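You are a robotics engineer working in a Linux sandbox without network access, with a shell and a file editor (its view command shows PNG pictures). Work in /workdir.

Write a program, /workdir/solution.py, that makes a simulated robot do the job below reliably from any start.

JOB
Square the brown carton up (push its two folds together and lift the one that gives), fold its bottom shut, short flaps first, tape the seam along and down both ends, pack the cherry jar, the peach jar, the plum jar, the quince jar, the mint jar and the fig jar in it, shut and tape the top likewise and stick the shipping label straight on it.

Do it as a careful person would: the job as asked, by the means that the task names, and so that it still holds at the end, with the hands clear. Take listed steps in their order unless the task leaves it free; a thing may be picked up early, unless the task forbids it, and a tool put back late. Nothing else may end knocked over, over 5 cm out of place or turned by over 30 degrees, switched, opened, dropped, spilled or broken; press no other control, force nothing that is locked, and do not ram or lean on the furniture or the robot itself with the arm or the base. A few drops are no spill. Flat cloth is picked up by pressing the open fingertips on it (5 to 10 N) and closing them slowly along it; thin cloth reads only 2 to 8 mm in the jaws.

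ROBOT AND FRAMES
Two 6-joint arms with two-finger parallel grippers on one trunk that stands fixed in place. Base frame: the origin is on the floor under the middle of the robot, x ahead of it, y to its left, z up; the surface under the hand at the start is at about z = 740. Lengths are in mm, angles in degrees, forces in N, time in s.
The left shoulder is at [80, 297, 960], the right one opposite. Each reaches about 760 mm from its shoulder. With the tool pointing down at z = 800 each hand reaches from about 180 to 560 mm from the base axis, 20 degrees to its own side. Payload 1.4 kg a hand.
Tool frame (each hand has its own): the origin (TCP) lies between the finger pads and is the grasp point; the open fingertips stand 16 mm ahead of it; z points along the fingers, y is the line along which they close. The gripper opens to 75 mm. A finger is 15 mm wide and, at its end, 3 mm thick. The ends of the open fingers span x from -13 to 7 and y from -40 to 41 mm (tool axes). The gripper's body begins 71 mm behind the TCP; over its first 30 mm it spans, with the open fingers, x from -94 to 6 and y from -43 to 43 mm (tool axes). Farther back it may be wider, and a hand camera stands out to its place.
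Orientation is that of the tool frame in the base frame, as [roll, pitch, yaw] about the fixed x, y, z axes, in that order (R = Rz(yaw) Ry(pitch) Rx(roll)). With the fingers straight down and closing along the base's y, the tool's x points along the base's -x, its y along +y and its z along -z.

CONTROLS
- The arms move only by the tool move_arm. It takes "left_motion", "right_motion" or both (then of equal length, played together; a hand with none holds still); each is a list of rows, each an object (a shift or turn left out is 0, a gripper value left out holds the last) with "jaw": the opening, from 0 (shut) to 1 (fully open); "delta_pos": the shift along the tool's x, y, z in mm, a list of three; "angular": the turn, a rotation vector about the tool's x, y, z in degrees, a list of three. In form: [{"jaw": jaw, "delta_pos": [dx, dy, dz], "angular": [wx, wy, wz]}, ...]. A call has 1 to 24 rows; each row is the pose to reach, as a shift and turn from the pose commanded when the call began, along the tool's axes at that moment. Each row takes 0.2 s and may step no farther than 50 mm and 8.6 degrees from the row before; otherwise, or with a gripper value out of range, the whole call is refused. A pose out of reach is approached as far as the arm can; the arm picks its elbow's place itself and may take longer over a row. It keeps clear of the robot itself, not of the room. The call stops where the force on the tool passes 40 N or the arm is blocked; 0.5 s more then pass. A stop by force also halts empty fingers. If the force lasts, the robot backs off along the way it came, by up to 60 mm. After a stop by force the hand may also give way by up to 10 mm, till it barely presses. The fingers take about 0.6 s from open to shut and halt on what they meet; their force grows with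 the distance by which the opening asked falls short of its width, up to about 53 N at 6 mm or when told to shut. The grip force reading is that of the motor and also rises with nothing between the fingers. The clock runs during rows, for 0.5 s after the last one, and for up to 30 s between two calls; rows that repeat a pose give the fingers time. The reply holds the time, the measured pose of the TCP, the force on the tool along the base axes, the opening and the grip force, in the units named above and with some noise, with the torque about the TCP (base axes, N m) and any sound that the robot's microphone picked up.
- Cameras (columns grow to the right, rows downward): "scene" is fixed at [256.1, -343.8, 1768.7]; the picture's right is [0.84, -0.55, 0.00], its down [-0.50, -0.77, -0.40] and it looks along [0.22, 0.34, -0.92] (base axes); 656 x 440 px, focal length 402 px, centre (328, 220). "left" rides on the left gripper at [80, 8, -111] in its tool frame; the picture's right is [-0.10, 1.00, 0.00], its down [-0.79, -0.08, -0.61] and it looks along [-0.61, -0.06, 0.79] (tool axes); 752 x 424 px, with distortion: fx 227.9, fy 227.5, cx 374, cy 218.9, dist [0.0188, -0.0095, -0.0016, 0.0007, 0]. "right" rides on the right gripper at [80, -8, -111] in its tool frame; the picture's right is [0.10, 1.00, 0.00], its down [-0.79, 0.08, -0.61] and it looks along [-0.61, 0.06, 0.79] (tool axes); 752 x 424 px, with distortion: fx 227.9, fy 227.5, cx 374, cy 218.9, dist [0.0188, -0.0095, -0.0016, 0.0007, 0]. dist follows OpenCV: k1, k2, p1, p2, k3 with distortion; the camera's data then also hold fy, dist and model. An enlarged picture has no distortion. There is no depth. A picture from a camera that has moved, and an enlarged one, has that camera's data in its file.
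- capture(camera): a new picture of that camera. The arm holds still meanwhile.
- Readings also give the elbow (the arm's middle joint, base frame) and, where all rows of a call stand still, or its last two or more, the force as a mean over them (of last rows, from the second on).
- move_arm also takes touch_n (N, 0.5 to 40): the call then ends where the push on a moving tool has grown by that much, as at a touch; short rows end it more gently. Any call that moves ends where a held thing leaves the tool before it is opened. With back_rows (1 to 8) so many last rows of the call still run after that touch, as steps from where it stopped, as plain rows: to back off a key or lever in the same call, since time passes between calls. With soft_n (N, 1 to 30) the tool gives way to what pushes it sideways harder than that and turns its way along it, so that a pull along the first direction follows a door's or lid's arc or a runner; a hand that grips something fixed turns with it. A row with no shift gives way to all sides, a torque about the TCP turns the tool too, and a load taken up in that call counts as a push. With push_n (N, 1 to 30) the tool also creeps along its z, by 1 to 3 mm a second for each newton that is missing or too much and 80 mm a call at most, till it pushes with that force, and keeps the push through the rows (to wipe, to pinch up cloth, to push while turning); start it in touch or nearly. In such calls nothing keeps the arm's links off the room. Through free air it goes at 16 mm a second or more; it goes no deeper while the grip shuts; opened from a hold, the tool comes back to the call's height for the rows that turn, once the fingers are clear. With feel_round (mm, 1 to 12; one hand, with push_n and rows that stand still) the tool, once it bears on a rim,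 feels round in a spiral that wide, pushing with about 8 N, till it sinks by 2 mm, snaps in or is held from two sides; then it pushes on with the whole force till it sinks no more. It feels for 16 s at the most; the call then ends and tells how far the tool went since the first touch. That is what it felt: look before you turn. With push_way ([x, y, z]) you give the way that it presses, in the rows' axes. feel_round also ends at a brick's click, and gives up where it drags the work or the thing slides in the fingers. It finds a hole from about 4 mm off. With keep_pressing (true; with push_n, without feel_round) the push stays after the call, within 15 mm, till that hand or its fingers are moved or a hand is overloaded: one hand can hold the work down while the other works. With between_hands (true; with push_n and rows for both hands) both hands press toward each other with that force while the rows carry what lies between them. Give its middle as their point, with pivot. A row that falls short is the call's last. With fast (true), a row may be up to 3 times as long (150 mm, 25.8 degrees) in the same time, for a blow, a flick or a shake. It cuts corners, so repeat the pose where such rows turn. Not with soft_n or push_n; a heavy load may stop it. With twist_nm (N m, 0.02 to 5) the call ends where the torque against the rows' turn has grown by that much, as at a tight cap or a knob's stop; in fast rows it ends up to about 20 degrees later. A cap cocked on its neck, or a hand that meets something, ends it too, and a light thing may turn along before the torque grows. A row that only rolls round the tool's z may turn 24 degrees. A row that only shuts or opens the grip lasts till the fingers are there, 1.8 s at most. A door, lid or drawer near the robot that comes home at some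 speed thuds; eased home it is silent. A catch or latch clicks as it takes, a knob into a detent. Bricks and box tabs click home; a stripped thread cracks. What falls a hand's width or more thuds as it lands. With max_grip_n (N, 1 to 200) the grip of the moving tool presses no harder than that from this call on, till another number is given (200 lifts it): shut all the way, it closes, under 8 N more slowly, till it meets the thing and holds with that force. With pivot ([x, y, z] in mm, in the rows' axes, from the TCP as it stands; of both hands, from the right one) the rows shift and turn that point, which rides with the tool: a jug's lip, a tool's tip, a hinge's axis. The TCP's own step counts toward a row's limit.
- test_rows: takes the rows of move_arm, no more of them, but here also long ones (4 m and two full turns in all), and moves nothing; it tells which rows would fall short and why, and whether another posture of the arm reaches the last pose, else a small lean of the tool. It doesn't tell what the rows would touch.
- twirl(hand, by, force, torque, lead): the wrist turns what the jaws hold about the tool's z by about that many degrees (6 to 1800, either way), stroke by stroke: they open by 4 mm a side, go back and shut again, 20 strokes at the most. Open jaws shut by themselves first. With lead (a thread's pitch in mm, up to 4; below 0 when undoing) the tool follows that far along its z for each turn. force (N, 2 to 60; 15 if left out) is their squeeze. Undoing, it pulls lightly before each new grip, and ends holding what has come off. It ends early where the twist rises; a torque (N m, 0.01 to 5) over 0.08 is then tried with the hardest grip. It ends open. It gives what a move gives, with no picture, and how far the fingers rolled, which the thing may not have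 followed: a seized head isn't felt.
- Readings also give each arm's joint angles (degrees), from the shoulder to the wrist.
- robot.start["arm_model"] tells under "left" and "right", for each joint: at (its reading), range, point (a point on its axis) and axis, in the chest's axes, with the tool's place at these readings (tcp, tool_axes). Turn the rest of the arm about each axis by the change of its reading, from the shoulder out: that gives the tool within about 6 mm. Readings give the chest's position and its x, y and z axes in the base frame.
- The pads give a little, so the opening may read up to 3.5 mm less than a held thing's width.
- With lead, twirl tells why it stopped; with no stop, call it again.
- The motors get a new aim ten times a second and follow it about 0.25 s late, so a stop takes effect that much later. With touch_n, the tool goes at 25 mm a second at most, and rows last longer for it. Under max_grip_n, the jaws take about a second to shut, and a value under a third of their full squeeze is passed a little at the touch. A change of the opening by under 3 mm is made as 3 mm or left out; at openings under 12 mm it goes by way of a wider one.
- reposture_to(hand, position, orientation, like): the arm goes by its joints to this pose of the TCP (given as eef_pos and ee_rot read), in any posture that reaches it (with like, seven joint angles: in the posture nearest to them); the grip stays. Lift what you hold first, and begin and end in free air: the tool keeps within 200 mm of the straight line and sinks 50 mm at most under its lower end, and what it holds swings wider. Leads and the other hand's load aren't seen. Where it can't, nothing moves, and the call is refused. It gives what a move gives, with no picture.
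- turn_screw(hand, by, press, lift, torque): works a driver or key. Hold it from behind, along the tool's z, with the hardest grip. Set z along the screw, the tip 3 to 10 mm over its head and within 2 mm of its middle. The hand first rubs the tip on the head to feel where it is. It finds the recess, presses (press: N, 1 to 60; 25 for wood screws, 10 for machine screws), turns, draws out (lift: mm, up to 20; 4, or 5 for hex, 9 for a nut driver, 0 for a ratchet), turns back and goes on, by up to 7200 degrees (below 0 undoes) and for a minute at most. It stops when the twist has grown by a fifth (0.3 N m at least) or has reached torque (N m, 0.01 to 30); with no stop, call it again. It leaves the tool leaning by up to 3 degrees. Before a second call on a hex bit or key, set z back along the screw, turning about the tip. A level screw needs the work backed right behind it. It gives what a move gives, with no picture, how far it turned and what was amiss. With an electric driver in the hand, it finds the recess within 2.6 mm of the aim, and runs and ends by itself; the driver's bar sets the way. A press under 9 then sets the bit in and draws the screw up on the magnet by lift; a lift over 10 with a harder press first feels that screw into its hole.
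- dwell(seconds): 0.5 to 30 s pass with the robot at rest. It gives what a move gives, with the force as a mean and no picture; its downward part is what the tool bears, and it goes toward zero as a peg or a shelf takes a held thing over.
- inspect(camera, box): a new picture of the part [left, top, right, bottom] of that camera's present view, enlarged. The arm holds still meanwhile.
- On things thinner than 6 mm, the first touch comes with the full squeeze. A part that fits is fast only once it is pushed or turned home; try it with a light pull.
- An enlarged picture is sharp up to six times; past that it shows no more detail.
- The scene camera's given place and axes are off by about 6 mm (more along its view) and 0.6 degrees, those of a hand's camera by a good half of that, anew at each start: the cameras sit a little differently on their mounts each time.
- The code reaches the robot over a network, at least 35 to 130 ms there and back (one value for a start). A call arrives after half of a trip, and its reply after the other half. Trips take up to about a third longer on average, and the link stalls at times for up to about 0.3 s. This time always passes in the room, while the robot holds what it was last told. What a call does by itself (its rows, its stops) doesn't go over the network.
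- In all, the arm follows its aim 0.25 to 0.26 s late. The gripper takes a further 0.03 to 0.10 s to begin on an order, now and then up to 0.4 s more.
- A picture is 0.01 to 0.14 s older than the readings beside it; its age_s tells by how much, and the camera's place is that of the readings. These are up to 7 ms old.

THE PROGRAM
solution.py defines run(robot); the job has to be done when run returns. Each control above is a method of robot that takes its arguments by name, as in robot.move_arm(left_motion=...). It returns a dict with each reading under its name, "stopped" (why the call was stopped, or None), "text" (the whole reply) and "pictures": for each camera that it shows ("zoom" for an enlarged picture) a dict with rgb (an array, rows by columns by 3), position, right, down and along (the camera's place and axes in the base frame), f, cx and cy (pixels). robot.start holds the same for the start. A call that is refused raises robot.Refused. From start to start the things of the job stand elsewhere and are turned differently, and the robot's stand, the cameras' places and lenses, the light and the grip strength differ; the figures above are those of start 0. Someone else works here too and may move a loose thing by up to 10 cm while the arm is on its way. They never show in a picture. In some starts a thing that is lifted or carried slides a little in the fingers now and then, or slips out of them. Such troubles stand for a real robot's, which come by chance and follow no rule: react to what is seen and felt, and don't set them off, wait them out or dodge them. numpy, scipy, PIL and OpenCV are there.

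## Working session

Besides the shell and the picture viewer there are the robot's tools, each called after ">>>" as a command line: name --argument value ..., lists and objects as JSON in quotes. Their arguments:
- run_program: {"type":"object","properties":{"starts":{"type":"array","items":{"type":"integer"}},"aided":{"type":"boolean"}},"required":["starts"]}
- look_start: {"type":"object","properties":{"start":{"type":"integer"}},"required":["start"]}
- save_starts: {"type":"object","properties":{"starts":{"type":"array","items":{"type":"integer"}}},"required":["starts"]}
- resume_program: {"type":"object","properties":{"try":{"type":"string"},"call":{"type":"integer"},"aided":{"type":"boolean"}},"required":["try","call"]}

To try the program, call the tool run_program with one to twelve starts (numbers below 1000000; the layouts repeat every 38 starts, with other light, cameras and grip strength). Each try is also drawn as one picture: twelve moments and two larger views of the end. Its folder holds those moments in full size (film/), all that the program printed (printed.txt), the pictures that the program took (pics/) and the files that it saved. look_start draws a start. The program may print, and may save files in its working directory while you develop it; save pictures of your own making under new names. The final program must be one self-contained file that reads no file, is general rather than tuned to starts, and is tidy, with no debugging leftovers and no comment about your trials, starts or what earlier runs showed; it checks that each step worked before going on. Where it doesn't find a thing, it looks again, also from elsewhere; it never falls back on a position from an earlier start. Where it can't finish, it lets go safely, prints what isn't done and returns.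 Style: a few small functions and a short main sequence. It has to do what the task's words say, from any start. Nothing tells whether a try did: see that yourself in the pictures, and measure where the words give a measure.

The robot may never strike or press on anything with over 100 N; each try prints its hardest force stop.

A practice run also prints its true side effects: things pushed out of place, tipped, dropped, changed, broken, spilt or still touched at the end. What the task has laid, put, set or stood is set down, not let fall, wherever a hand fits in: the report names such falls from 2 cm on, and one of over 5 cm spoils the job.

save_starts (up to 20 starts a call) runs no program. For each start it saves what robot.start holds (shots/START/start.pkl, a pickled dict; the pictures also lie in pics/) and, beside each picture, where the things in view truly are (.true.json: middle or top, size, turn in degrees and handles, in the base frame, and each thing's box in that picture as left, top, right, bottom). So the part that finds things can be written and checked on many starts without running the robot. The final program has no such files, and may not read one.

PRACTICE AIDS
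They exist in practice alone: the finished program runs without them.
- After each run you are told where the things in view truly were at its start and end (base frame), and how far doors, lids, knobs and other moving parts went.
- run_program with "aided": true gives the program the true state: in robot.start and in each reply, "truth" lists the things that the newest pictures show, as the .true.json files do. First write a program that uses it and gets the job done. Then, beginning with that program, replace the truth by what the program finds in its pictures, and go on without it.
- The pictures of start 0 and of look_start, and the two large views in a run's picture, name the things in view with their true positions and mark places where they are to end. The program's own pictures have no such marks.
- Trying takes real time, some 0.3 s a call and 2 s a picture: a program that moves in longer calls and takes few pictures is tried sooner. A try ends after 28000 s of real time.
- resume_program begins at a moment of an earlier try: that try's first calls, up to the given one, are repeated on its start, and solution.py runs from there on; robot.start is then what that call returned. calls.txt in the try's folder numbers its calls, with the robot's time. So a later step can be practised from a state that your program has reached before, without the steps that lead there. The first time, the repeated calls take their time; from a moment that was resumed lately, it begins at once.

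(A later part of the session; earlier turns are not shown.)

```bash
cd /workdir/src; cat sight.py things.py
```

```text
# ---------------------------------------------------------------- seeing

JITTER = vec(1, 1, 1, 0.25, 0.25, 0.25)
# Finger and body of a hand as corners in tool axes; a finger's y counts from its pad.
FINGER = np.array([(x, y, z) for x, t, z in ((7, 3, 16), (-11, 3, 16), (9, 9, -12), (-45, 9, -20), (9, 24, -55), (-90, 24, -55)) for y in (0, t)], float)
PALM = np.vstack([grid((-94, 7), (-44, 44), (-62, -90)), grid((-75, -13), (-32, 32), (-190,))])
CAMERA = grid((62, 108), (-24, 24), (-105, -150))


def hand_parts(width):
    return [(FINGER + (0, width / 2, 0)) * (1, k, 1) for k in (1, -1)] + [PALM, CAMERA]


class View:
    """A hand camera's picture, undistorted and evenly bright, and where it was taken from."""

    def __init__(self, arm, other, picture):
        self.arm, self.faults, self.shake = arm, faults(arm.side, arm.angles), np.zeros(6)
        self.tool = nudged(arm.reading, self.faults[:, :6] @ arm.slack())
        axes = frame(picture['along'], picture['right'])
        self.mount = inv(arm.reading) @ pose(picture['position'], axes)
        self.lens = np.array([[picture['f'], 0, picture['cx']], [0, picture.get('fy', picture['f']), picture['cy']], [0, 0, 1]])
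        maps = cv2.initUndistortRectifyMap(self.lens, picture.get('dist'), None, self.lens, picture['rgb'].shape[1::-1], cv2.CV_32F)
        rgb = cv2.GaussianBlur(cv2.remap(picture['rgb'].astype('f4'), *maps, cv2.INTER_CUBIC, borderMode=cv2.BORDER_REPLICATE), (0, 0), 0.6)
        self.clear = self.unhidden(rgb.shape[:2], other)
        self.rgb = rgb * np.float32(105 / rgb.mean())
        self.tints = tints(*self.rgb.transpose(2, 0, 1))

    def unhidden(self, shape, other):
        """Which pixels neither the hand's own parts nor the other hand cover."""
        own = [at(self.camera() @ inv(self.mount), part) for part in hand_parts(self.arm.width)[:3]]
        hidden = np.zeros(shape, np.uint8)
        for part in own + [at(other.true(), part) for part in hand_parts(other.width)]:
            pixels, depth = self.project(part)
            if (depth > 20).sum() > 2:
                cv2.fillConvexPoly(hidden, cv2.convexHull(pixels[depth > 20].astype(np.int32)), 1)
        hidden[[0, -1]] = hidden[:, [0, -1]] = 1
        return cv2.dilate(hidden, np.ones((9, 9))) == 0

    def camera(self, twist=0):
        return nudged(self.tool, self.faults @ self.arm.fault + self.shake + twist) @ self.mount

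    def project(self, points, twist=0):
        local = at(inv(self.camera(twist)), points) @ self.lens.T
        return local[..., :2] / np.maximum(local[..., 2:], 1), local[..., 2]

    def sample(self, image, points):
        """The image's values at these points of the room, and whether each is in view."""
        pixels, depth = self.project(points)
        u, v = np.moveaxis(np.clip(pixels + 0.5, 0, np.array(self.clear.shape[::-1]) - 1).astype(int), -1, 0)
        return image[v, u], self.clear[v, u] & (depth > 20)


def tints(r, g, b):
    """For each colour a map from -1 (surely not) to 1 (surely so)."""
    total = r + g + b + 20
    warm, red = (r - b) / total, (r - g) / total
    scores = {'card': np.minimum((warm - 0.03) / 0.04, (0.2 - red) / 0.04), 'red': (red - 0.2) / 0.08,
              'white': (np.minimum(np.minimum(r, g), b) - 125) / 45, 'teal': np.minimum((-warm - 0.04) / 0.03, (-red - 0.045) / 0.025)}
    return {name: np.clip(score, -1, 1) for name, score in scores.items()}


def normals(faces):
    return unit(np.cross(faces[:, 1] - faces[:, 0], faces[:, 2] - faces[:, 1]))


def covering(faces, eye, points):
    """Where on the sight line from the eye (0) to each point (1) the nearest face lies; inf if there is none."""
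    rays, corners, n = (points - eye).T, faces - eye, normals(faces)
    sides = np.cross(corners, np.roll(corners, -1, 1)) @ rays
    share = (n * corners[:, 0]).sum(1)[:, None] / np.minimum(n @ rays, -1e-9)
    return np.where((sides <= 0).all(1), share, np.inf).min(0)


class Outline:
    """Points on the edges of a thing that a view should show, each with the direction across its edge."""

    def __init__(self, view, thing, state, spacing):
        faces, self.thing, self.eye = thing.faces(state), thing, view.camera()[:3, 3]
        n, ends = normals(faces), np.roll(faces, -1, 1)
        lengths = norm(ends - faces, axis=2)
        lit = ((self.eye - faces[:, 0]) * n).sum(1) > 0
        lit &= (lengths[:, :2].min(1) > 4) | (n[:, 2] > 0.5)
        counts = (np.round(lengths / spacing + 0.2) * lit[:, None]).astype(int).ravel()
        self.face, self.corner = np.divmod(np.repeat(np.arange(len(counts)), counts), faces.shape[1])
        self.share = np.concatenate([(np.arange(c) + 0.5) / max(c, 1) for c in counts])[:, None]
        self.faces, self.points = faces[lit], self.at(faces)
        self.across = unit(np.cross((ends - faces)[self.face, self.corner], n[self.face]))
        self.shown = self.cover(-0.3) > 0.985
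        self.rim = np.isinf(self.cover(0.8))
        self.along = unit((ends - faces)[self.face, self.corner])

    def at(self, faces):
        return (1 - self.share) * faces[self.face, self.corner] + self.share * np.roll(faces, -1, 1)[self.face, self.corner]

    def cover(self, offset):
        return covering(self.faces, self.eye, self.points + offset * self.across) if len(self.points) else np.zeros(0)

    def probes(self, offset):
        """Pairs of points just inside and just outside the thing's rim."""
        good = self.rim & np.isfinite(self.cover(-offset)) & np.isinf(self.cover(offset))
        return (self.points + np.multiply.outer((-offset, offset), self.across))[:, good]


def contrast(views, thing, moves, offsets):
    """For each of these moves of the thing: how many probes of its rim the views bear out, and how many they show."""
    borne = shown = np.zeros(len(moves))
    for view in views:
        outline = Outline(view, thing, thing.state, max(10, 2.5 * offsets[0]))
        probes = np.hstack([outline.probes(offset) for offset in offsets])
        (inner, seen), (outer, also) = [view.sample(view.tints[thing.colour], at(moves, p)) for p in probes]
        borne, shown = borne + (seen * also * (inner - outer) / 2).sum(1), shown + (seen * also).sum(1)
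    return borne, shown


def moves_about(centre, shifts, turns):
    moves = np.tile(np.eye(4), (len(turns), 1, 1))
    moves[:, :3, :3] = Rotation.from_rotvec(turns, degrees=True).as_matrix()
    moves[:, :3, 3] = centre - moves[:, :3, :3] @ centre + shifts
    return moves


def spread(bounds, steps):
    return grid(*[step * np.arange(-(bound // step), bound // step + 1) for bound, step in zip(bounds, steps)])


def search(views, thing, radius, swing, step):
    """The shift (x, y, yaw) within these bounds that lays the thing's rim best on the views."""
    size = np.ptp(thing.faces(thing.state).reshape(-1, 3), axis=0).max()
    steps = vec(step, step, np.degrees(2 * step / size))
    shifts = spread((radius, radius, swing), steps)
    borne, shown = contrast(views, thing, moves_about(vec(*thing.state[:2], 0), shifts * (1, 1, 0), shifts * Z), (step, 2.5 * step))
    return shifts[(borne - 0.15 * shown - 0.05 * norm(shifts / steps, axis=1)).argmax()]


def aim_error(view, thing):
    """The twist of the hand, about its camera, that lays the thing's rim best on the view."""
    camera = view.camera()
    turns = spread((11, 11, 8), (1.2, 1.2, 2)) @ camera[:3, :3].T
    moves = moves_about(camera[:3, 3], 0, turns)
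    borne, shown = contrast([view], thing, moves, (10, 25))
    return gap(view.tool, inv(moves[(borne - 0.15 * shown - 0.1 * norm(turns, axis=1)).argmax()]) @ view.tool)


def edges(view, outline, reach):
    """Finds the picture's edge within reach pixels of each point: which are in view, which were found, where, and their normals."""
    start, depth = view.project(outline.points)
    normal = unit(view.project(outline.points + 0.1 * outline.along)[0] - start + 1e-9) @ [[0, 1], [-1, 0]]
    steps = np.arange(-reach - 3, reach + 3.01, 0.25)
    u, v = np.moveaxis(start[:, None] + steps[:, None] * normal[:, None], -1, 0).astype('f4')
    profile, tint, clear = [cv2.remap(image, u, v, cv2.INTER_LINEAR) for image in (view.rgb, view.tints[outline.thing.colour], view.clear.astype('f4'))]
    if reach > 4:
        slope = -60 * gaussian_filter1d(tint, reach, axis=1, order=1) * reach * outline.rim[:, None]
    else:
        slope = 4 * norm(gaussian_filter1d(profile, 2, axis=1, order=1), axis=2) * (np.roll(tint, 10, 1) > -0.5)
    peaks = (slope >= np.roll(slope, 1, 1)) & (slope > np.roll(slope, -1, 1)) & (np.abs(steps) <= reach)
    best = (slope * peaks * np.exp(-(steps / reach) ** 2)).argmax(1)
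    seen = outline.shown & (depth > 30) & (clear[:, len(steps) // 2] > 0.9)
    return seen, seen & ((slope * peaks * clear)[np.arange(len(best)), best] > 9), start + steps[best, None] * normal, normal


def refine(view, thing, doubt, shake=0, reaches=(6, 4, 3, 2, 2)):
    """Fits the thing's state, and the arms' faults as far as doubt (the covariance of both) allows, to the view's edges.

    Returns the change of state and faults, its covariance, and the share of the rim that lies on an edge.
    """
    n, first = len(thing.state), 24 * SIDES.index(view.arm.side)
    prior, twisting = block_diag(doubt, np.diag(JITTER ** 2)), np.zeros((6, n + 54))
    twisting[:, n + first:n + first + 24], twisting[:, -6:] = view.faults, np.eye(6)
    x, after, support = np.r_[np.zeros(n + 48), shake + np.zeros(6)], prior, 0.0
    for reach in reaches:
        view.shake, state = twisting @ x, thing.state + x[:n]
        outline = Outline(view, thing, state, 7)
        if not outline.shown.any():
            break
        seen, found, target, normal = edges(view, outline, reach)

        def miss(points, twist=0):
            return ((target - view.project(points, twist)[0]) * normal).sum(1)[found]

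        error = miss(outline.points)
        J = np.array([error - miss(outline.points, d) for d in 0.01 * np.eye(6)]).T @ twisting / 0.01
        for k in np.flatnonzero(doubt.diagonal()[:n]):
            J[:, k] = (error - miss(outline.at(thing.faces(state + 0.01 * np.eye(n)[k])))) / 0.01
        dx = np.zeros_like(x)
        for scale in (reach, reach / 2, reach / 4):
            weight = np.where(outline.rim[found], 1.0, 0.3) / (1 + ((error - J @ dx) / scale) ** 2) / max(1, scale)
            after = np.linalg.solve(np.eye(len(x)) + prior @ (J.T * weight) @ J, prior)
            dx = after @ (J.T * weight) @ (error + J @ x) - x
        x = x + dx
        support = (outline.rim[found] & (np.abs(error - J @ dx) < 1.2)).sum() / max((seen & outline.rim).sum(), thing.fewest)
    view.shake = np.zeros(6)
    return x[:-6], after[:-6, :-6], support


# ---------------------------------------------------------------- the things

CARD, FLAP, LID = 3.5, 75.3, 61.0
BOX_SIDES = np.array([(0, 1, 3, 2), (4, 6, 7, 5), (0, 4, 5, 1), (2, 3, 7, 6), (0, 2, 6, 4), (1, 5, 7, 3)])
UNIT_BOX = grid((0, 1), (0, 1), (0, 1))


def disc(x, y, z, radius):
    s, c = sincos(np.arange(0, 360, 30))
    return np.column_stack([x + 1.035 * radius * c, y + 1.035 * radius * s, z + 0 * s])


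def corners(low, high):
    return vec(*low) + UNIT_BOX * (vec(*high) - low)


def skin(low, high):
    """Points on the edges of a cuboid."""
    spots = grid(*[np.linspace(0, 1, 5)] * 3)
    return vec(*low) + spots[(spots % 1 == 0).sum(1) > 1] * (vec(*high) - low)


def solid(low, high, radius=0, T=np.eye(4)):
    """A cuboid, or one widened sideways by a radius: its pose, half size and that radius."""
    return T @ pose((vec(*low) + high) / 2), (vec(*high) - low) / 2, radius


def distance(points, T, half, radius):
    d = np.abs(at(inv(T), points)) - half
    side = norm(np.maximum(d[..., :2], 0), axis=-1) + np.minimum(d[..., :2].max(-1), 0) - radius
    return np.hypot(np.maximum(side, 0), np.maximum(d[..., 2], 0)) + np.minimum(np.maximum(side, d[..., 2]), 0)


class Thing:
    """Something rigid on the table, known by its faces of one colour. Its state is x, y and yaw."""
    name = colour = shape = parts = None
    swing, fewest = 40, 25

    def __init__(self, state=(0, 0, 0)):
        self.state = vec(*state)

    def faces(self, state):
        return at(self.pose(state), np.array([np.pad(face, ((0, 12 - len(face)), (0, 0)), 'edge') for face in self.shape], float))

    def pose(self, state=None):
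        return placed(*self.state if state is None else state)

    def solids(self):
        return [(self.pose() @ T, half, radius) for T, half, radius in self.parts]

    def outline(self):
        """Points on its skin, in its own axes."""
        rings = [at(T, corners(-half, half)[:, None] + disc(0, 0, 0, radius)) for T, half, radius in self.parts]
        return np.unique(np.concatenate(rings).reshape(-1, 3).round(), axis=0)

    def spread(self):
        return vec(7, 7, self.swing / 10)


class Jar(Thing):
    name, colour, moves = 'jar', 'white', 0
    weight, centre, width, opening = 1.5, (0, 0, 30), 49, 68
    shape, parts = [disc(0, 0, LID, 19.7)], [solid((0, 0, 0), (0, 0, LID), 25)]


class Hub(Thing):
    colour, swing, shape = 'red', 0, [disc(0, 0, 54, 37.4)]


class Gun(Thing):
    """The tape gun on its side: origin under the hub of the roll, x from the handle toward the roller."""
    name, colour, shape = 'tape gun', 'red', [*Hub.shape, *corners((-188, -37.3, 14.5), (-59.5, -16.7, 43))[BOX_SIDES]]
    weight, centre, width, opening = 4.5, (-2.5, -12, 29), 21.5, 55
    parts = [solid((0, 0, 0), (0, 0, 58), 52), solid((-188, -38, 10), (-50, -16, 43)), solid((40, -75, 0), (120, -20, 56))]


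class HeldGun(Gun):
    """The gun in the jaws. Its state is how far it has slid along its x and z, and turned about the jaws."""

    def __init__(self, tool, grip):
        super().__init__()
        self.tool, self.grip = tool, grip

    def pose(self, state=None):
        x, z, pitch = self.state if state is None else state
        return self.tool @ inv(self.grip) @ held(self.grip[:3, 3] + (x, 0, z), rot(Y, pitch), self.grip[:3, 3])


class Label(Thing):
    """The label on its feeder: x runs from its free end along it."""
    name, colour, shape = 'label', 'white', corners((-57, -38, 74), (57, 38, 75))[BOX_SIDES[5:]]
    parts = [solid((-34, -60, 0), (86, 60, 75)), solid((-57, -38, 70), (-30, 38, 76))]


class Board(Thing):
    """The leaning sheet of instructions behind the work."""
    name, colour, shape = 'instruction sheet', 'white', [np.array([(0, 210, 0), (0, -210, 0), (135, -210, 265), (135, 210, 265)])]
    parts = [solid((0, -210, 0), (120, 210, 297), 0, pose((0, 0, 0), rot(Y, 27)))]


class Carton:
    """The carton. Its own axes: x along the seam, z along the tube. Walls and flaps count -y, +x, +y, -x.

    Its state is x, y, yaw, the walls' corner angle, and how far the four flaps at +z and the four at -z are bent in.
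    """
    name, colour, swing, fewest = 'carton', 'card', 40, 40
    LYING = np.column_stack([Y, Z, X])

    def __init__(self, state=(0, 0, 0, 178, *[0] * 8)):
        self.state, self.axes = vec(*state), self.LYING

    def slabs(self, state):
        """The corners of the twelve panels in the carton's own axes."""
        s, c = sincos(state[3])
        slant, slabs = 75 * vec(c, s, 0), []
        folds = [-110 * X - slant, 110 * X - slant, 110 * X + slant, -110 * X + slant]
        for k, (a, b) in enumerate(zip(folds, folds[1:] + folds[:1])):
            along = unit(b - a)
            hinge, inset, out = (42, 2.8 * along, np.cross(along, Z)) if k % 2 else (46, 2 * along, np.cross(along, Z))
            slabs.append((a - hinge * Z, b - a, 2 * hinge * Z, CARD * out))
            for end, bend, first, last in ((1, state[4 + k], a + inset, b - inset), (-1, state[8 + k], b - inset, a + inset)):
                s, c = sincos(bend)
                thickness = CARD * (c * out + end * s * Z)
                slabs.append((first + end * hinge * Z + (CARD * out - thickness) / 2, last - first, FLAP * (end * c * Z - s * out), thickness))
        slabs = np.array(slabs)
        return slabs[:, :1] + UNIT_BOX @ slabs[:, 1:]

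    def pose(self, state=None):
        """Where the carton's own axes lie as it rests on the table."""
        state = self.state if state is None else state
        return placed(*state[:3], TABLE - (self.slabs(state) @ self.axes[2]).min()) @ pose((0, 0, 0), self.axes)

    def faces(self, state):
        slabs = self.slabs(state)[slice(3, 9) if self.state[3] > 172 else slice(12)]
        return at(self.pose(state), slabs[:, BOX_SIDES].reshape(-1, 4, 3))

    def bounds(self):
        points = self.slabs(self.state).reshape(-1, 3)
        return points.min(0), points.max(0)

    def solids(self):
        return [solid(*self.bounds(), 0, self.pose())]

    def spread(self):
        """How well its state is known before a fit; flaps that it rests on or that lie flat are taken as they are."""
        return vec(6, 6, 3, *[0] * 9) if self.state[3] > 172 else vec(6, 6, 3, 3, *[5] * 4, *[0] * 4)
```

```bash
cd /workdir/src; cat room.py plan.py survey.py
```

```text
# ---------------------------------------------------------------- the room

def likeliest(views, thing, shifts, offsets):
    """The state among these shifts that lays the thing's rim best on the views, and how well it does."""
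    borne, shown = contrast(views, thing, moves_about(vec(*thing.state[:2], 0), shifts * (1, 1, 0), shifts * Z), offsets)
    score = borne / (shown + shown.max() / 8 + 1)
    return thing.state + shifts[score.argmax()], score.max()


def pinpoint(views, thing):
    """Fits the thing, whose state is nearly right, to the views that show it well. Returns the best support."""
    n, best = len(thing.state), 0.0
    doubt = np.diag(np.r_[thing.spread(), np.zeros(48)] ** 2)
    for view in views:
        x, after, support = refine(view, thing, doubt)
        if support > 0.5:
            thing.state, doubt = thing.state + x[:n], after
        best = max(best, support)
    return best


def refind(views, thing):
    """Fits a known thing anew, where it was or moved off by a hand's width. Returns whether the views show it."""
    before, fits = thing.state, []
    for radius, swing, step in ((12, 6, 4), (120, thing.swing, 8)):
        thing.state = before + np.r_[search(views, thing, radius, swing, step), np.zeros(len(before) - 3)]
        fits.append((pinpoint(views, thing), thing.state))
        if fits[-1][0] > 0.8:
            break
    support, thing.state = max(fits + [(0.6, before)], key=lambda fit: fit[0])
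    return support > 0.6


def lid_scores(views, spots):
    """How much a pale lid with a golden rim all round seems to lie over each spot."""
    ring, tops = disc(0, 0, 0, 1), np.column_stack([spots, np.full(len(spots), TABLE + LID)])
    borne = shown = 0
    for view in views:
        ray = view.camera()[:3, 3] - tops
        (inner, seen), (rim, also) = [view.sample(view.rgb, tops[:, None] + r * ring) for r in (11, 21)]
        signs = np.clip([(inner[..., 2] - rim[..., 2]) / (inner[..., 2] + rim[..., 2] + 20) / 0.18,
                         (rim[..., 0] - rim[..., 2]) / (rim.sum(-1) + 20) / 0.1 + 0.9,
                         (inner.min(-1) / (inner.max(-1) + 20) - 0.4) / 0.12], -1, 1).min(0)
        weight = (500 * ray[:, 2] / norm(ray, axis=1) ** 2) ** 2 * (seen & also).all(1)
        borne, shown = borne + weight * (signs.mean(1) - 0.7 * signs.std(1)), shown + weight
    return borne / (shown + 0.5)


class Room:
    """The table and what is known to stand on it."""
    SPOTS = grid(np.arange(150, 850, 5), np.arange(-700, 700, 5))

    def __init__(self):
        self.carton = self.gun = self.gun_home = self.gun_park = self.kept = self.label = self.board = self.rim = None
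        self.jars, self.packed, self.lifted = [], [], []

    def things(self):
        return [thing for thing in (self.carton, self.gun, self.kept, self.label, self.board, *self.jars) if thing and thing not in self.lifted]

    def clearance(self, points, but=(), radii=0):
        """How far each set of points, or balls, keeps from all things but these."""
        return np.min([(distance(points, *part) - radii).min(-1) for thing in self.things() if thing not in but for part in thing.solids()], 0)

    def inland(self, points):
        """How far each point lies inside the table's edge."""
        along = unit(np.roll(self.rim, -1, 0) - self.rim)
        d = points[..., None, :2] - self.rim
        return (along[:, 0] * d[..., 1] - along[:, 1] * d[..., 0]).min(-1)

    def find_table(self, views):
        samples = [view.sample(view.tints['teal'], np.column_stack([self.SPOTS, np.full(len(self.SPOTS), TABLE)])) for view in views]
        teal, seen = sum((tint > 0) & seen for tint, seen in samples), sum(seen for _, seen in samples)
        top = cv2.morphologyEx(((teal > 0.75 * seen) & (teal > 0)).reshape(140, -1).astype(np.uint8), cv2.MORPH_OPEN, np.ones((5, 5)))
        self.rim = cv2.approxPolyDP(cv2.convexHull(self.SPOTS[top.ravel() > 0].astype('f4')), 5, True)[:, 0].astype(float)

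    def find_fixtures(self, views):
        """Looks for those of the gun, the label and the sheet that are not yet found."""
        def found(thing, bounds, steps, offsets):
            thing.state, score = likeliest(views, thing, spread(bounds, steps), offsets)
            return thing if score > 0.28 and pinpoint(views, thing) > 0.7 else None

        self.board = self.board or found(Board((680, 0, 0)), (220, 300, 40), (14, 20, 5), (12, 25))
        self.label = self.label or found(Label((550, 0, 0)), (290, 640, 60), (13, 13, 15), (7, 14))
        self.gun = self.gun or found(Gun(likeliest(views, Hub((450, 0, 0)), spread((320, 650, 0), (8, 8, 1)), (6, 10))[0]), (8, 8, 180), (4, 4, 2), (5, 9))

    def likeliest_lid(self, views, spots, but=()):
        """The free one of these spots over which the views best show a lid, and how well they do."""
        spots = spots[(self.inland(spots) > 10) & (self.clearance(np.column_stack([spots, np.full(len(spots), TABLE + 5)])[:, None], but) > 15)]
        if not len(spots):
            return None, 0
        spots = spots[lid_scores(views, spots).argmax()] + spread((5, 5), (1, 1))
        scores = lid_scores(views, spots)
        return spots[scores >= scores.max() - 0.1].mean(0), scores.max()

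    def find_jars(self, views, count):
        while len(self.jars) < count:
            spot, score = self.likeliest_lid(views, self.SPOTS)
            if score < 0.22:
                break
            self.jars.append(Jar((*spot, 0)))

    def renew(self, views, thing):
        """Finds a known thing anew; returns whether the views show it."""
        if thing not in self.jars:
            return refind(views, thing)
        for radius, least in ((12, 0.25), (140, 0.4)):
            spot, score = self.likeliest_lid(views, thing.state[:2] + spread((radius, radius), (3, 3)), [thing])
            if score > least:
                thing.state = vec(*spot, thing.state[2])
                return True
        return False


# ---------------------------------------------------------------- keeping clear

def hand_points(width):
    """Points on the skin of a hand with its jaws this wide open, in tool axes: 24 on the fingers, then the rest."""
    finger = np.vstack([np.linspace(FINGER[k], FINGER[k + 4], 3) for k in (1, 3, 5, 7)]) + (0, width / 2, 0)
    return np.vstack([finger, finger * (1, -1, 1), grid((-94, -60, -27, 7), (-44, 0, 44), (-68, -90)), grid((-75, -13), (-32, 32), (-125, -160, -195)), CAMERA])


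def forearm(side, T):
    """Points along the middle of the forearm, from the elbow to the wrist."""
    q = joints(side, T)[..., None]
    (s, c), upper, fore = sincos(-SIGN[side] * q[..., 0, :]), sincos(q[..., 1, :]), sincos(q[..., 1, :] + q[..., 2, :] - 13.8)
    out, up = [264 * a + b * np.linspace(0, 252, 6) for a, b in zip(upper, fore)]
    return np.stack([60 + c * (20 + out), 300 * SIGN[side] + s * (20 + out), 960 + up], -1)


def limb(side, T, width, load=np.zeros((0, 3))):
    """Hand, load and forearm as balls: their centres and radii."""
    hand = at(T, np.vstack([hand_points(width), load]))
    return np.concatenate([hand, forearm(side, T)], -2), np.r_[np.zeros(hand.shape[-2]), [42] * 6]


def apart(one, other):
    """The gap between two limbs."""
    return (norm(one[0][..., None, :] - other[0][..., None, :, :], axis=-1) - one[1][:, None] - other[1]).min((-1, -2))


def merit(ease, enough):
    """Ease counts for nothing past enough, and much where it is scant."""
    return np.minimum(ease, enough) + 8 * np.minimum(ease - 4, 0)


def frames(spots, z=TABLE):
    """The poses of these rows of x, y and yaw."""
    return moves_about(np.zeros(3), spots * (1, 1, 0) + z * Z, spots * Z)


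def mirrored(side, target, azimuth, dip, spin, distance):
    """A gaze that is given for the left hand, for either hand."""
    k = SIGN[side]
    return gaze(vec(*target) * (1, k, 1), k * azimuth, dip, k * spin, distance)


REST = {side: mirrored(side, (440, 20, 790), -55, 40, 15, 520) for side in SIDES}
OTHER = {LEFT: RIGHT, RIGHT: LEFT}


class Cell(Rig):
    """The robot in its room."""

    def __init__(self, robot):
        super().__init__(robot)
        self.room = Room()

    def view(self, side):
        return View(self.arm[side], self.arm[OTHER[side]], self.call('capture', camera=side)['pictures'][side])

    def load(self, side, thing, grip):
        """Notes that the hand holds the thing, with the tool at grip in the thing's frame."""
        arm = self.arm[side]
        arm.thing, arm.grip, arm.load = thing, grip, at(inv(grip), thing.outline())
        arm.weight, arm.centre = thing.weight, at(inv(grip), thing.centre)
        self.room.lifted.append(thing)

    def release(self, side, place, opening):
        """Lets go of what the hand holds, which now stands at this x, y and yaw."""
        arm = self.arm[side]
        arm.thing.state = vec(*place)
        self.room.lifted.remove(arm.thing)
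        arm.unload()
        self.grip(side, opening)

    def ease(self, side, poses, but=(), width=0):
        """About how many degrees or double millimetres the arm has to spare at each pose, before its limits, the table or a thing."""
        centres, radii = limb(side, poses, width)
        return np.minimum(margin(side, poses), np.minimum(self.room.clearance(centres, but, radii), centres[..., 24:, 2].min(-1) - TABLE + 6) / 2)

    def easiest(self, side, options, but=(), width=0, costs=0, enough=15):
        """The index and ease of the best of these options, each of which is some poses that are all needed."""
        eases = self.ease(side, np.array(options), but, width).min(1)
        best = (merit(eases, enough) - costs).argmax()
        return best, eases[best]

    def freedom(self, side, poses, width):
        """How far the arm and its load keep from the table, the things and the other arm at each pose."""
        other = self.arm[OTHER[side]]
        centres, radii = own = limb(side, poses, width, self.arm[side].load)
        gaps = self.room.clearance(centres, (), radii), centres[..., 2].min(-1) - TABLE, apart(own, limb(other.side, other.goal, other.jaw, other.load)) - 25
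        return np.min(gaps, 0)

    def travel(self, side, T, jaw=None):
        """Takes the hand to T through free air."""
        A, width = self.goal(side), max(self.arm[side].jaw, jaw or 0)
        if norm(gap(A, T)) < 0.1 and jaw in (None, self.arm[side].jaw):
            return
        if margin(side, T) < -2:
            raise Trouble(f'the {side} hand cannot reach its work')
        exits, entries = [[[]] + [[B] for B in (raised(E, 40), raised(E, 90), raised(E, 160), E @ pose((0, 0, -70)), sweep(side, E, REST[side], 2)[0])
                                  if margin(side, B) > 3] for E in (A, T)]

        def rated(stops):
            path = np.array([P for a, b in zip([A] + stops, stops + [T]) for P in sweep(side, a, b)])
            room = np.minimum(self.freedom(side, path, width), 6 * margin(side, path) + 10)
            return (np.maximum(28 - room, 0) ** 2).sum() / 20 + len(path), room, path

        ways = [rated([])]
        if ways[0][1].min() < 28:
            ways += [rated(first + middle + last) for first in exits for last in entries for middle in ([], [REST[side]])]
        _, room, path = min(ways, key=lambda way: way[0])
        if room.min() < min(0, room[0], room[-1]) - 3:
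            raise Trouble(f'the {side} hand has no free way')
        self.go(side, *path, jaw=jaw, push=(0, 0, 0), step=45)

    def rest(self, *sides):
        for side in sides or SIDES:
            self.travel(side, REST[side], jaw=None if self.arm[side].thing else 0)

    def look(self, side, target, distance=330):
        """A view of the target from the nearest good place."""
        azimuth = bearing(target - (60, 300 * SIGN[side], 0))
        ways = grid((-30, 0, 30), (70, 60, 50, 40), (-40, 0, 40), (0, 80))
        options = [[gaze(target, azimuth + aside, dip, spin, distance + more)] for aside, dip, spin, more in ways]
        self.travel(side, options[self.easiest(side, options, costs=np.abs(ways - (0, 70, 0, 0)) @ (0.02, 0.2, 0.02, 0.05))[0]][0])
        return self.view(side)

    def best_place(self, spots, z, needs, body, but, feet, costs=0, width=0, enough=18):
        """Of these places for a thing, the one at which the hands' needs (side, pose in the thing's frame) and its body fit best, and how well."""
        places, pairs, needs = frames(spots, z), [T for side, T in needs if side == BOTH], [need for need in needs if need[0] != BOTH]
        scores = np.min([margin(side, places @ T) for side, T in needs] + [self.room.inland(at(places, feet)).min(1) / 2], 0)
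        costs = costs + 0 * scores
        rank = merit(scores, enough) - costs
        best = (-np.inf, None, None)
        for part in np.array_split(np.argsort(-rank), len(rank) // 200 + 1):
            if rank[part[0]] <= best[0]:
                break
            F = places[part]
            eases = np.min([scores[part], self.room.clearance(at(F, body), but) / 2, *[self.ease(side, F @ T, but, width) for side, T in needs],
                            *[(apart(limb(LEFT, F @ A, 0), limb(RIGHT, F @ B, 0)) - 35) / 2 for A, B in pairs]], 0)
            merits = merit(eases, enough) - costs[part]
            best = max(best, (merits.max(), spots[part[merits.argmax()]], eases[merits.argmax()]), key=lambda entry: entry[0])
        return best[1:]


# ---------------------------------------------------------------- looking round

CALIBRATION_GAZES = [((430, 20, 750), *way) for way in ((-50, 45, 90, 380), (-20, 45, -30, 380), (-20, 45, -90, 320), (-70, 75, -110, 320),
                                                        (-90, 40, -30, 320), (-60, 25, -60, 380), (-80, 30, 30, 380))]
SIDE_GAZES = [((560, 200, 770), -12, 52, 0, 400), ((520, 420, 770), 12, 52, 0, 400), ((260, 420, 770), 90, 60, 0, 340)]
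MORE_GAZES = [((620, 60, 770), -25, 45, 0, 420), ((640, 400, 770), 10, 45, 0, 400), ((400, 540, 770), 45, 52, 0, 380), ((300, 150, 770), -80, 58, 0, 340)]


def calibrate(cell, view, doubt):
    """Learns the arms' faults from a view of the flat carton. Returns the doubt that is left of both."""
    carton, before, unknown = cell.room.carton, cell.room.carton.state, doubt[0, 0] > 900

    def fit(shift, doubt):
        carton.state = before + np.r_[shift, np.zeros(9)]
        x, after, support = refine(view, carton, doubt, aim_error(view, carton), (14, 10, 6, 4, 3, 2, 2))
        return support * (x @ np.linalg.pinv(doubt, 1e-9) @ x < 60), carton.state + x[:12], x[12:], after

    fits = [fit((0, 0, yaw), doubt) for yaw in ((0, 180) if unknown else (0,))]
    if max(entry[0] for entry in fits) < 0.7:
        carton.state = before
        shift = search([view], carton, 130, 45, 10)
        moved = [fit(shift + (0, 0, yaw), doubt + np.diag(np.r_[50, 50, 10, np.zeros(57)] ** 2)) for yaw in ((0, 180) if unknown else (0,))]
        fits += [entry for entry in moved if entry[0] > 0.8]
    _, carton.state, change, after = max(fits + [(0.75 if unknown else 0.55, before, np.zeros(48), doubt)], key=lambda entry: entry[0])
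    for side, part in zip(SIDES, change.reshape(2, 24)):
        cell.arm[side].learn(cell.arm[side].fault + part)
    return after


def tour(cell, side, gazes):
    for way in gazes:
        cell.go(side, *sweep(side, cell.goal(side), mirrored(side, *way)), step=45)
        yield cell.view(side)
    cell.go(side, *sweep(side, cell.goal(side), REST[side]), step=45)


def survey(cell):
    """Calibrates both arms on the flat carton and finds the things."""
    room = cell.room
    cell.move({side: sweep(side, cell.goal(side), REST[side]) for side in SIDES}, jaw=dict.fromkeys(SIDES, 0), step=45)
    views = [cell.view(side) for side in SIDES]
    room.carton = Carton((420, 30, 0, 178, *[0] * 8))
    room.carton.state[:3] += search(views, room.carton, 200, 90, 14)
    doubt = np.diag(np.r_[50, 50, 10, np.zeros(9), FAULT_SPREAD, FAULT_SPREAD] ** 2)
    for view in views:
        doubt = calibrate(cell, view, doubt)
    close = []
    for side in SIDES:
        for k, view in enumerate(tour(cell, side, CALIBRATION_GAZES + SIDE_GAZES)):
            if k < len(CALIBRATION_GAZES):
                doubt = calibrate(cell, view, doubt)
            (close if k < len(CALIBRATION_GAZES) else views).append(view)
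    if doubt[0, 0] > 100:
        raise Trouble('the flat carton was not found')
    room.carton.state[2] = wrapped(room.carton.state[2])
    room.find_table(views + close)
    for more in ([], MORE_GAZES):
        views += [view for side in SIDES if more for view in tour(cell, side, more)]
        room.find_fixtures(views)
        room.find_jars(views + close, 6)
        if room.gun and room.label and len(room.jars) == 6:
            room.gun_home = Gun(room.gun.state)
            return
    raise Trouble('not all things were found')


def likelier(views, carton, flaps, bend):
    """How much better the views bear out the carton with these flaps at this bend than with them as they are thought to be."""
    def score():
        found = [edges(view, Outline(view, carton, carton.state, 7), 2)[:2] for view in views]
        return sum(hits.sum() - 0.62 * seen.sum() for seen, hits in found)

    before, thought = score(), carton.state.copy()
    carton.state[4:8][list(flaps)] = bend
    after, carton.state = score(), thought
    return after - before


def see_carton(cell):
    """Takes the hands to rest and finds the carton anew from there, else from nearer. Returns the views."""
    carton = cell.room.carton
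    cell.rest()
    views, shape = [cell.view(side) for side in SIDES], carton.state[3:].copy()
    for side in (*SIDES, None):
        found = refind(views, carton)
        carton.seen, carton.state[3:] = carton.state[3:].copy(), shape
        if found:
            return views
        if side:
            views.append(cell.look(side, carton.pose()[:3, 3], 400))
            cell.rest(side)
    raise Trouble('the carton was not found')


def confirm(cell):
    """Makes sure, just before the hands close in, that the carton has not been moved."""
    carton, before = cell.room.carton, cell.room.carton.state
    seen = refind([cell.view(side) for side in SIDES], carton)
    change = carton.state - before
    if seen and (norm(change[:2]) > 12 or abs(change[2]) > 5):
        raise Trouble('the carton was moved')
    carton.state = before
```

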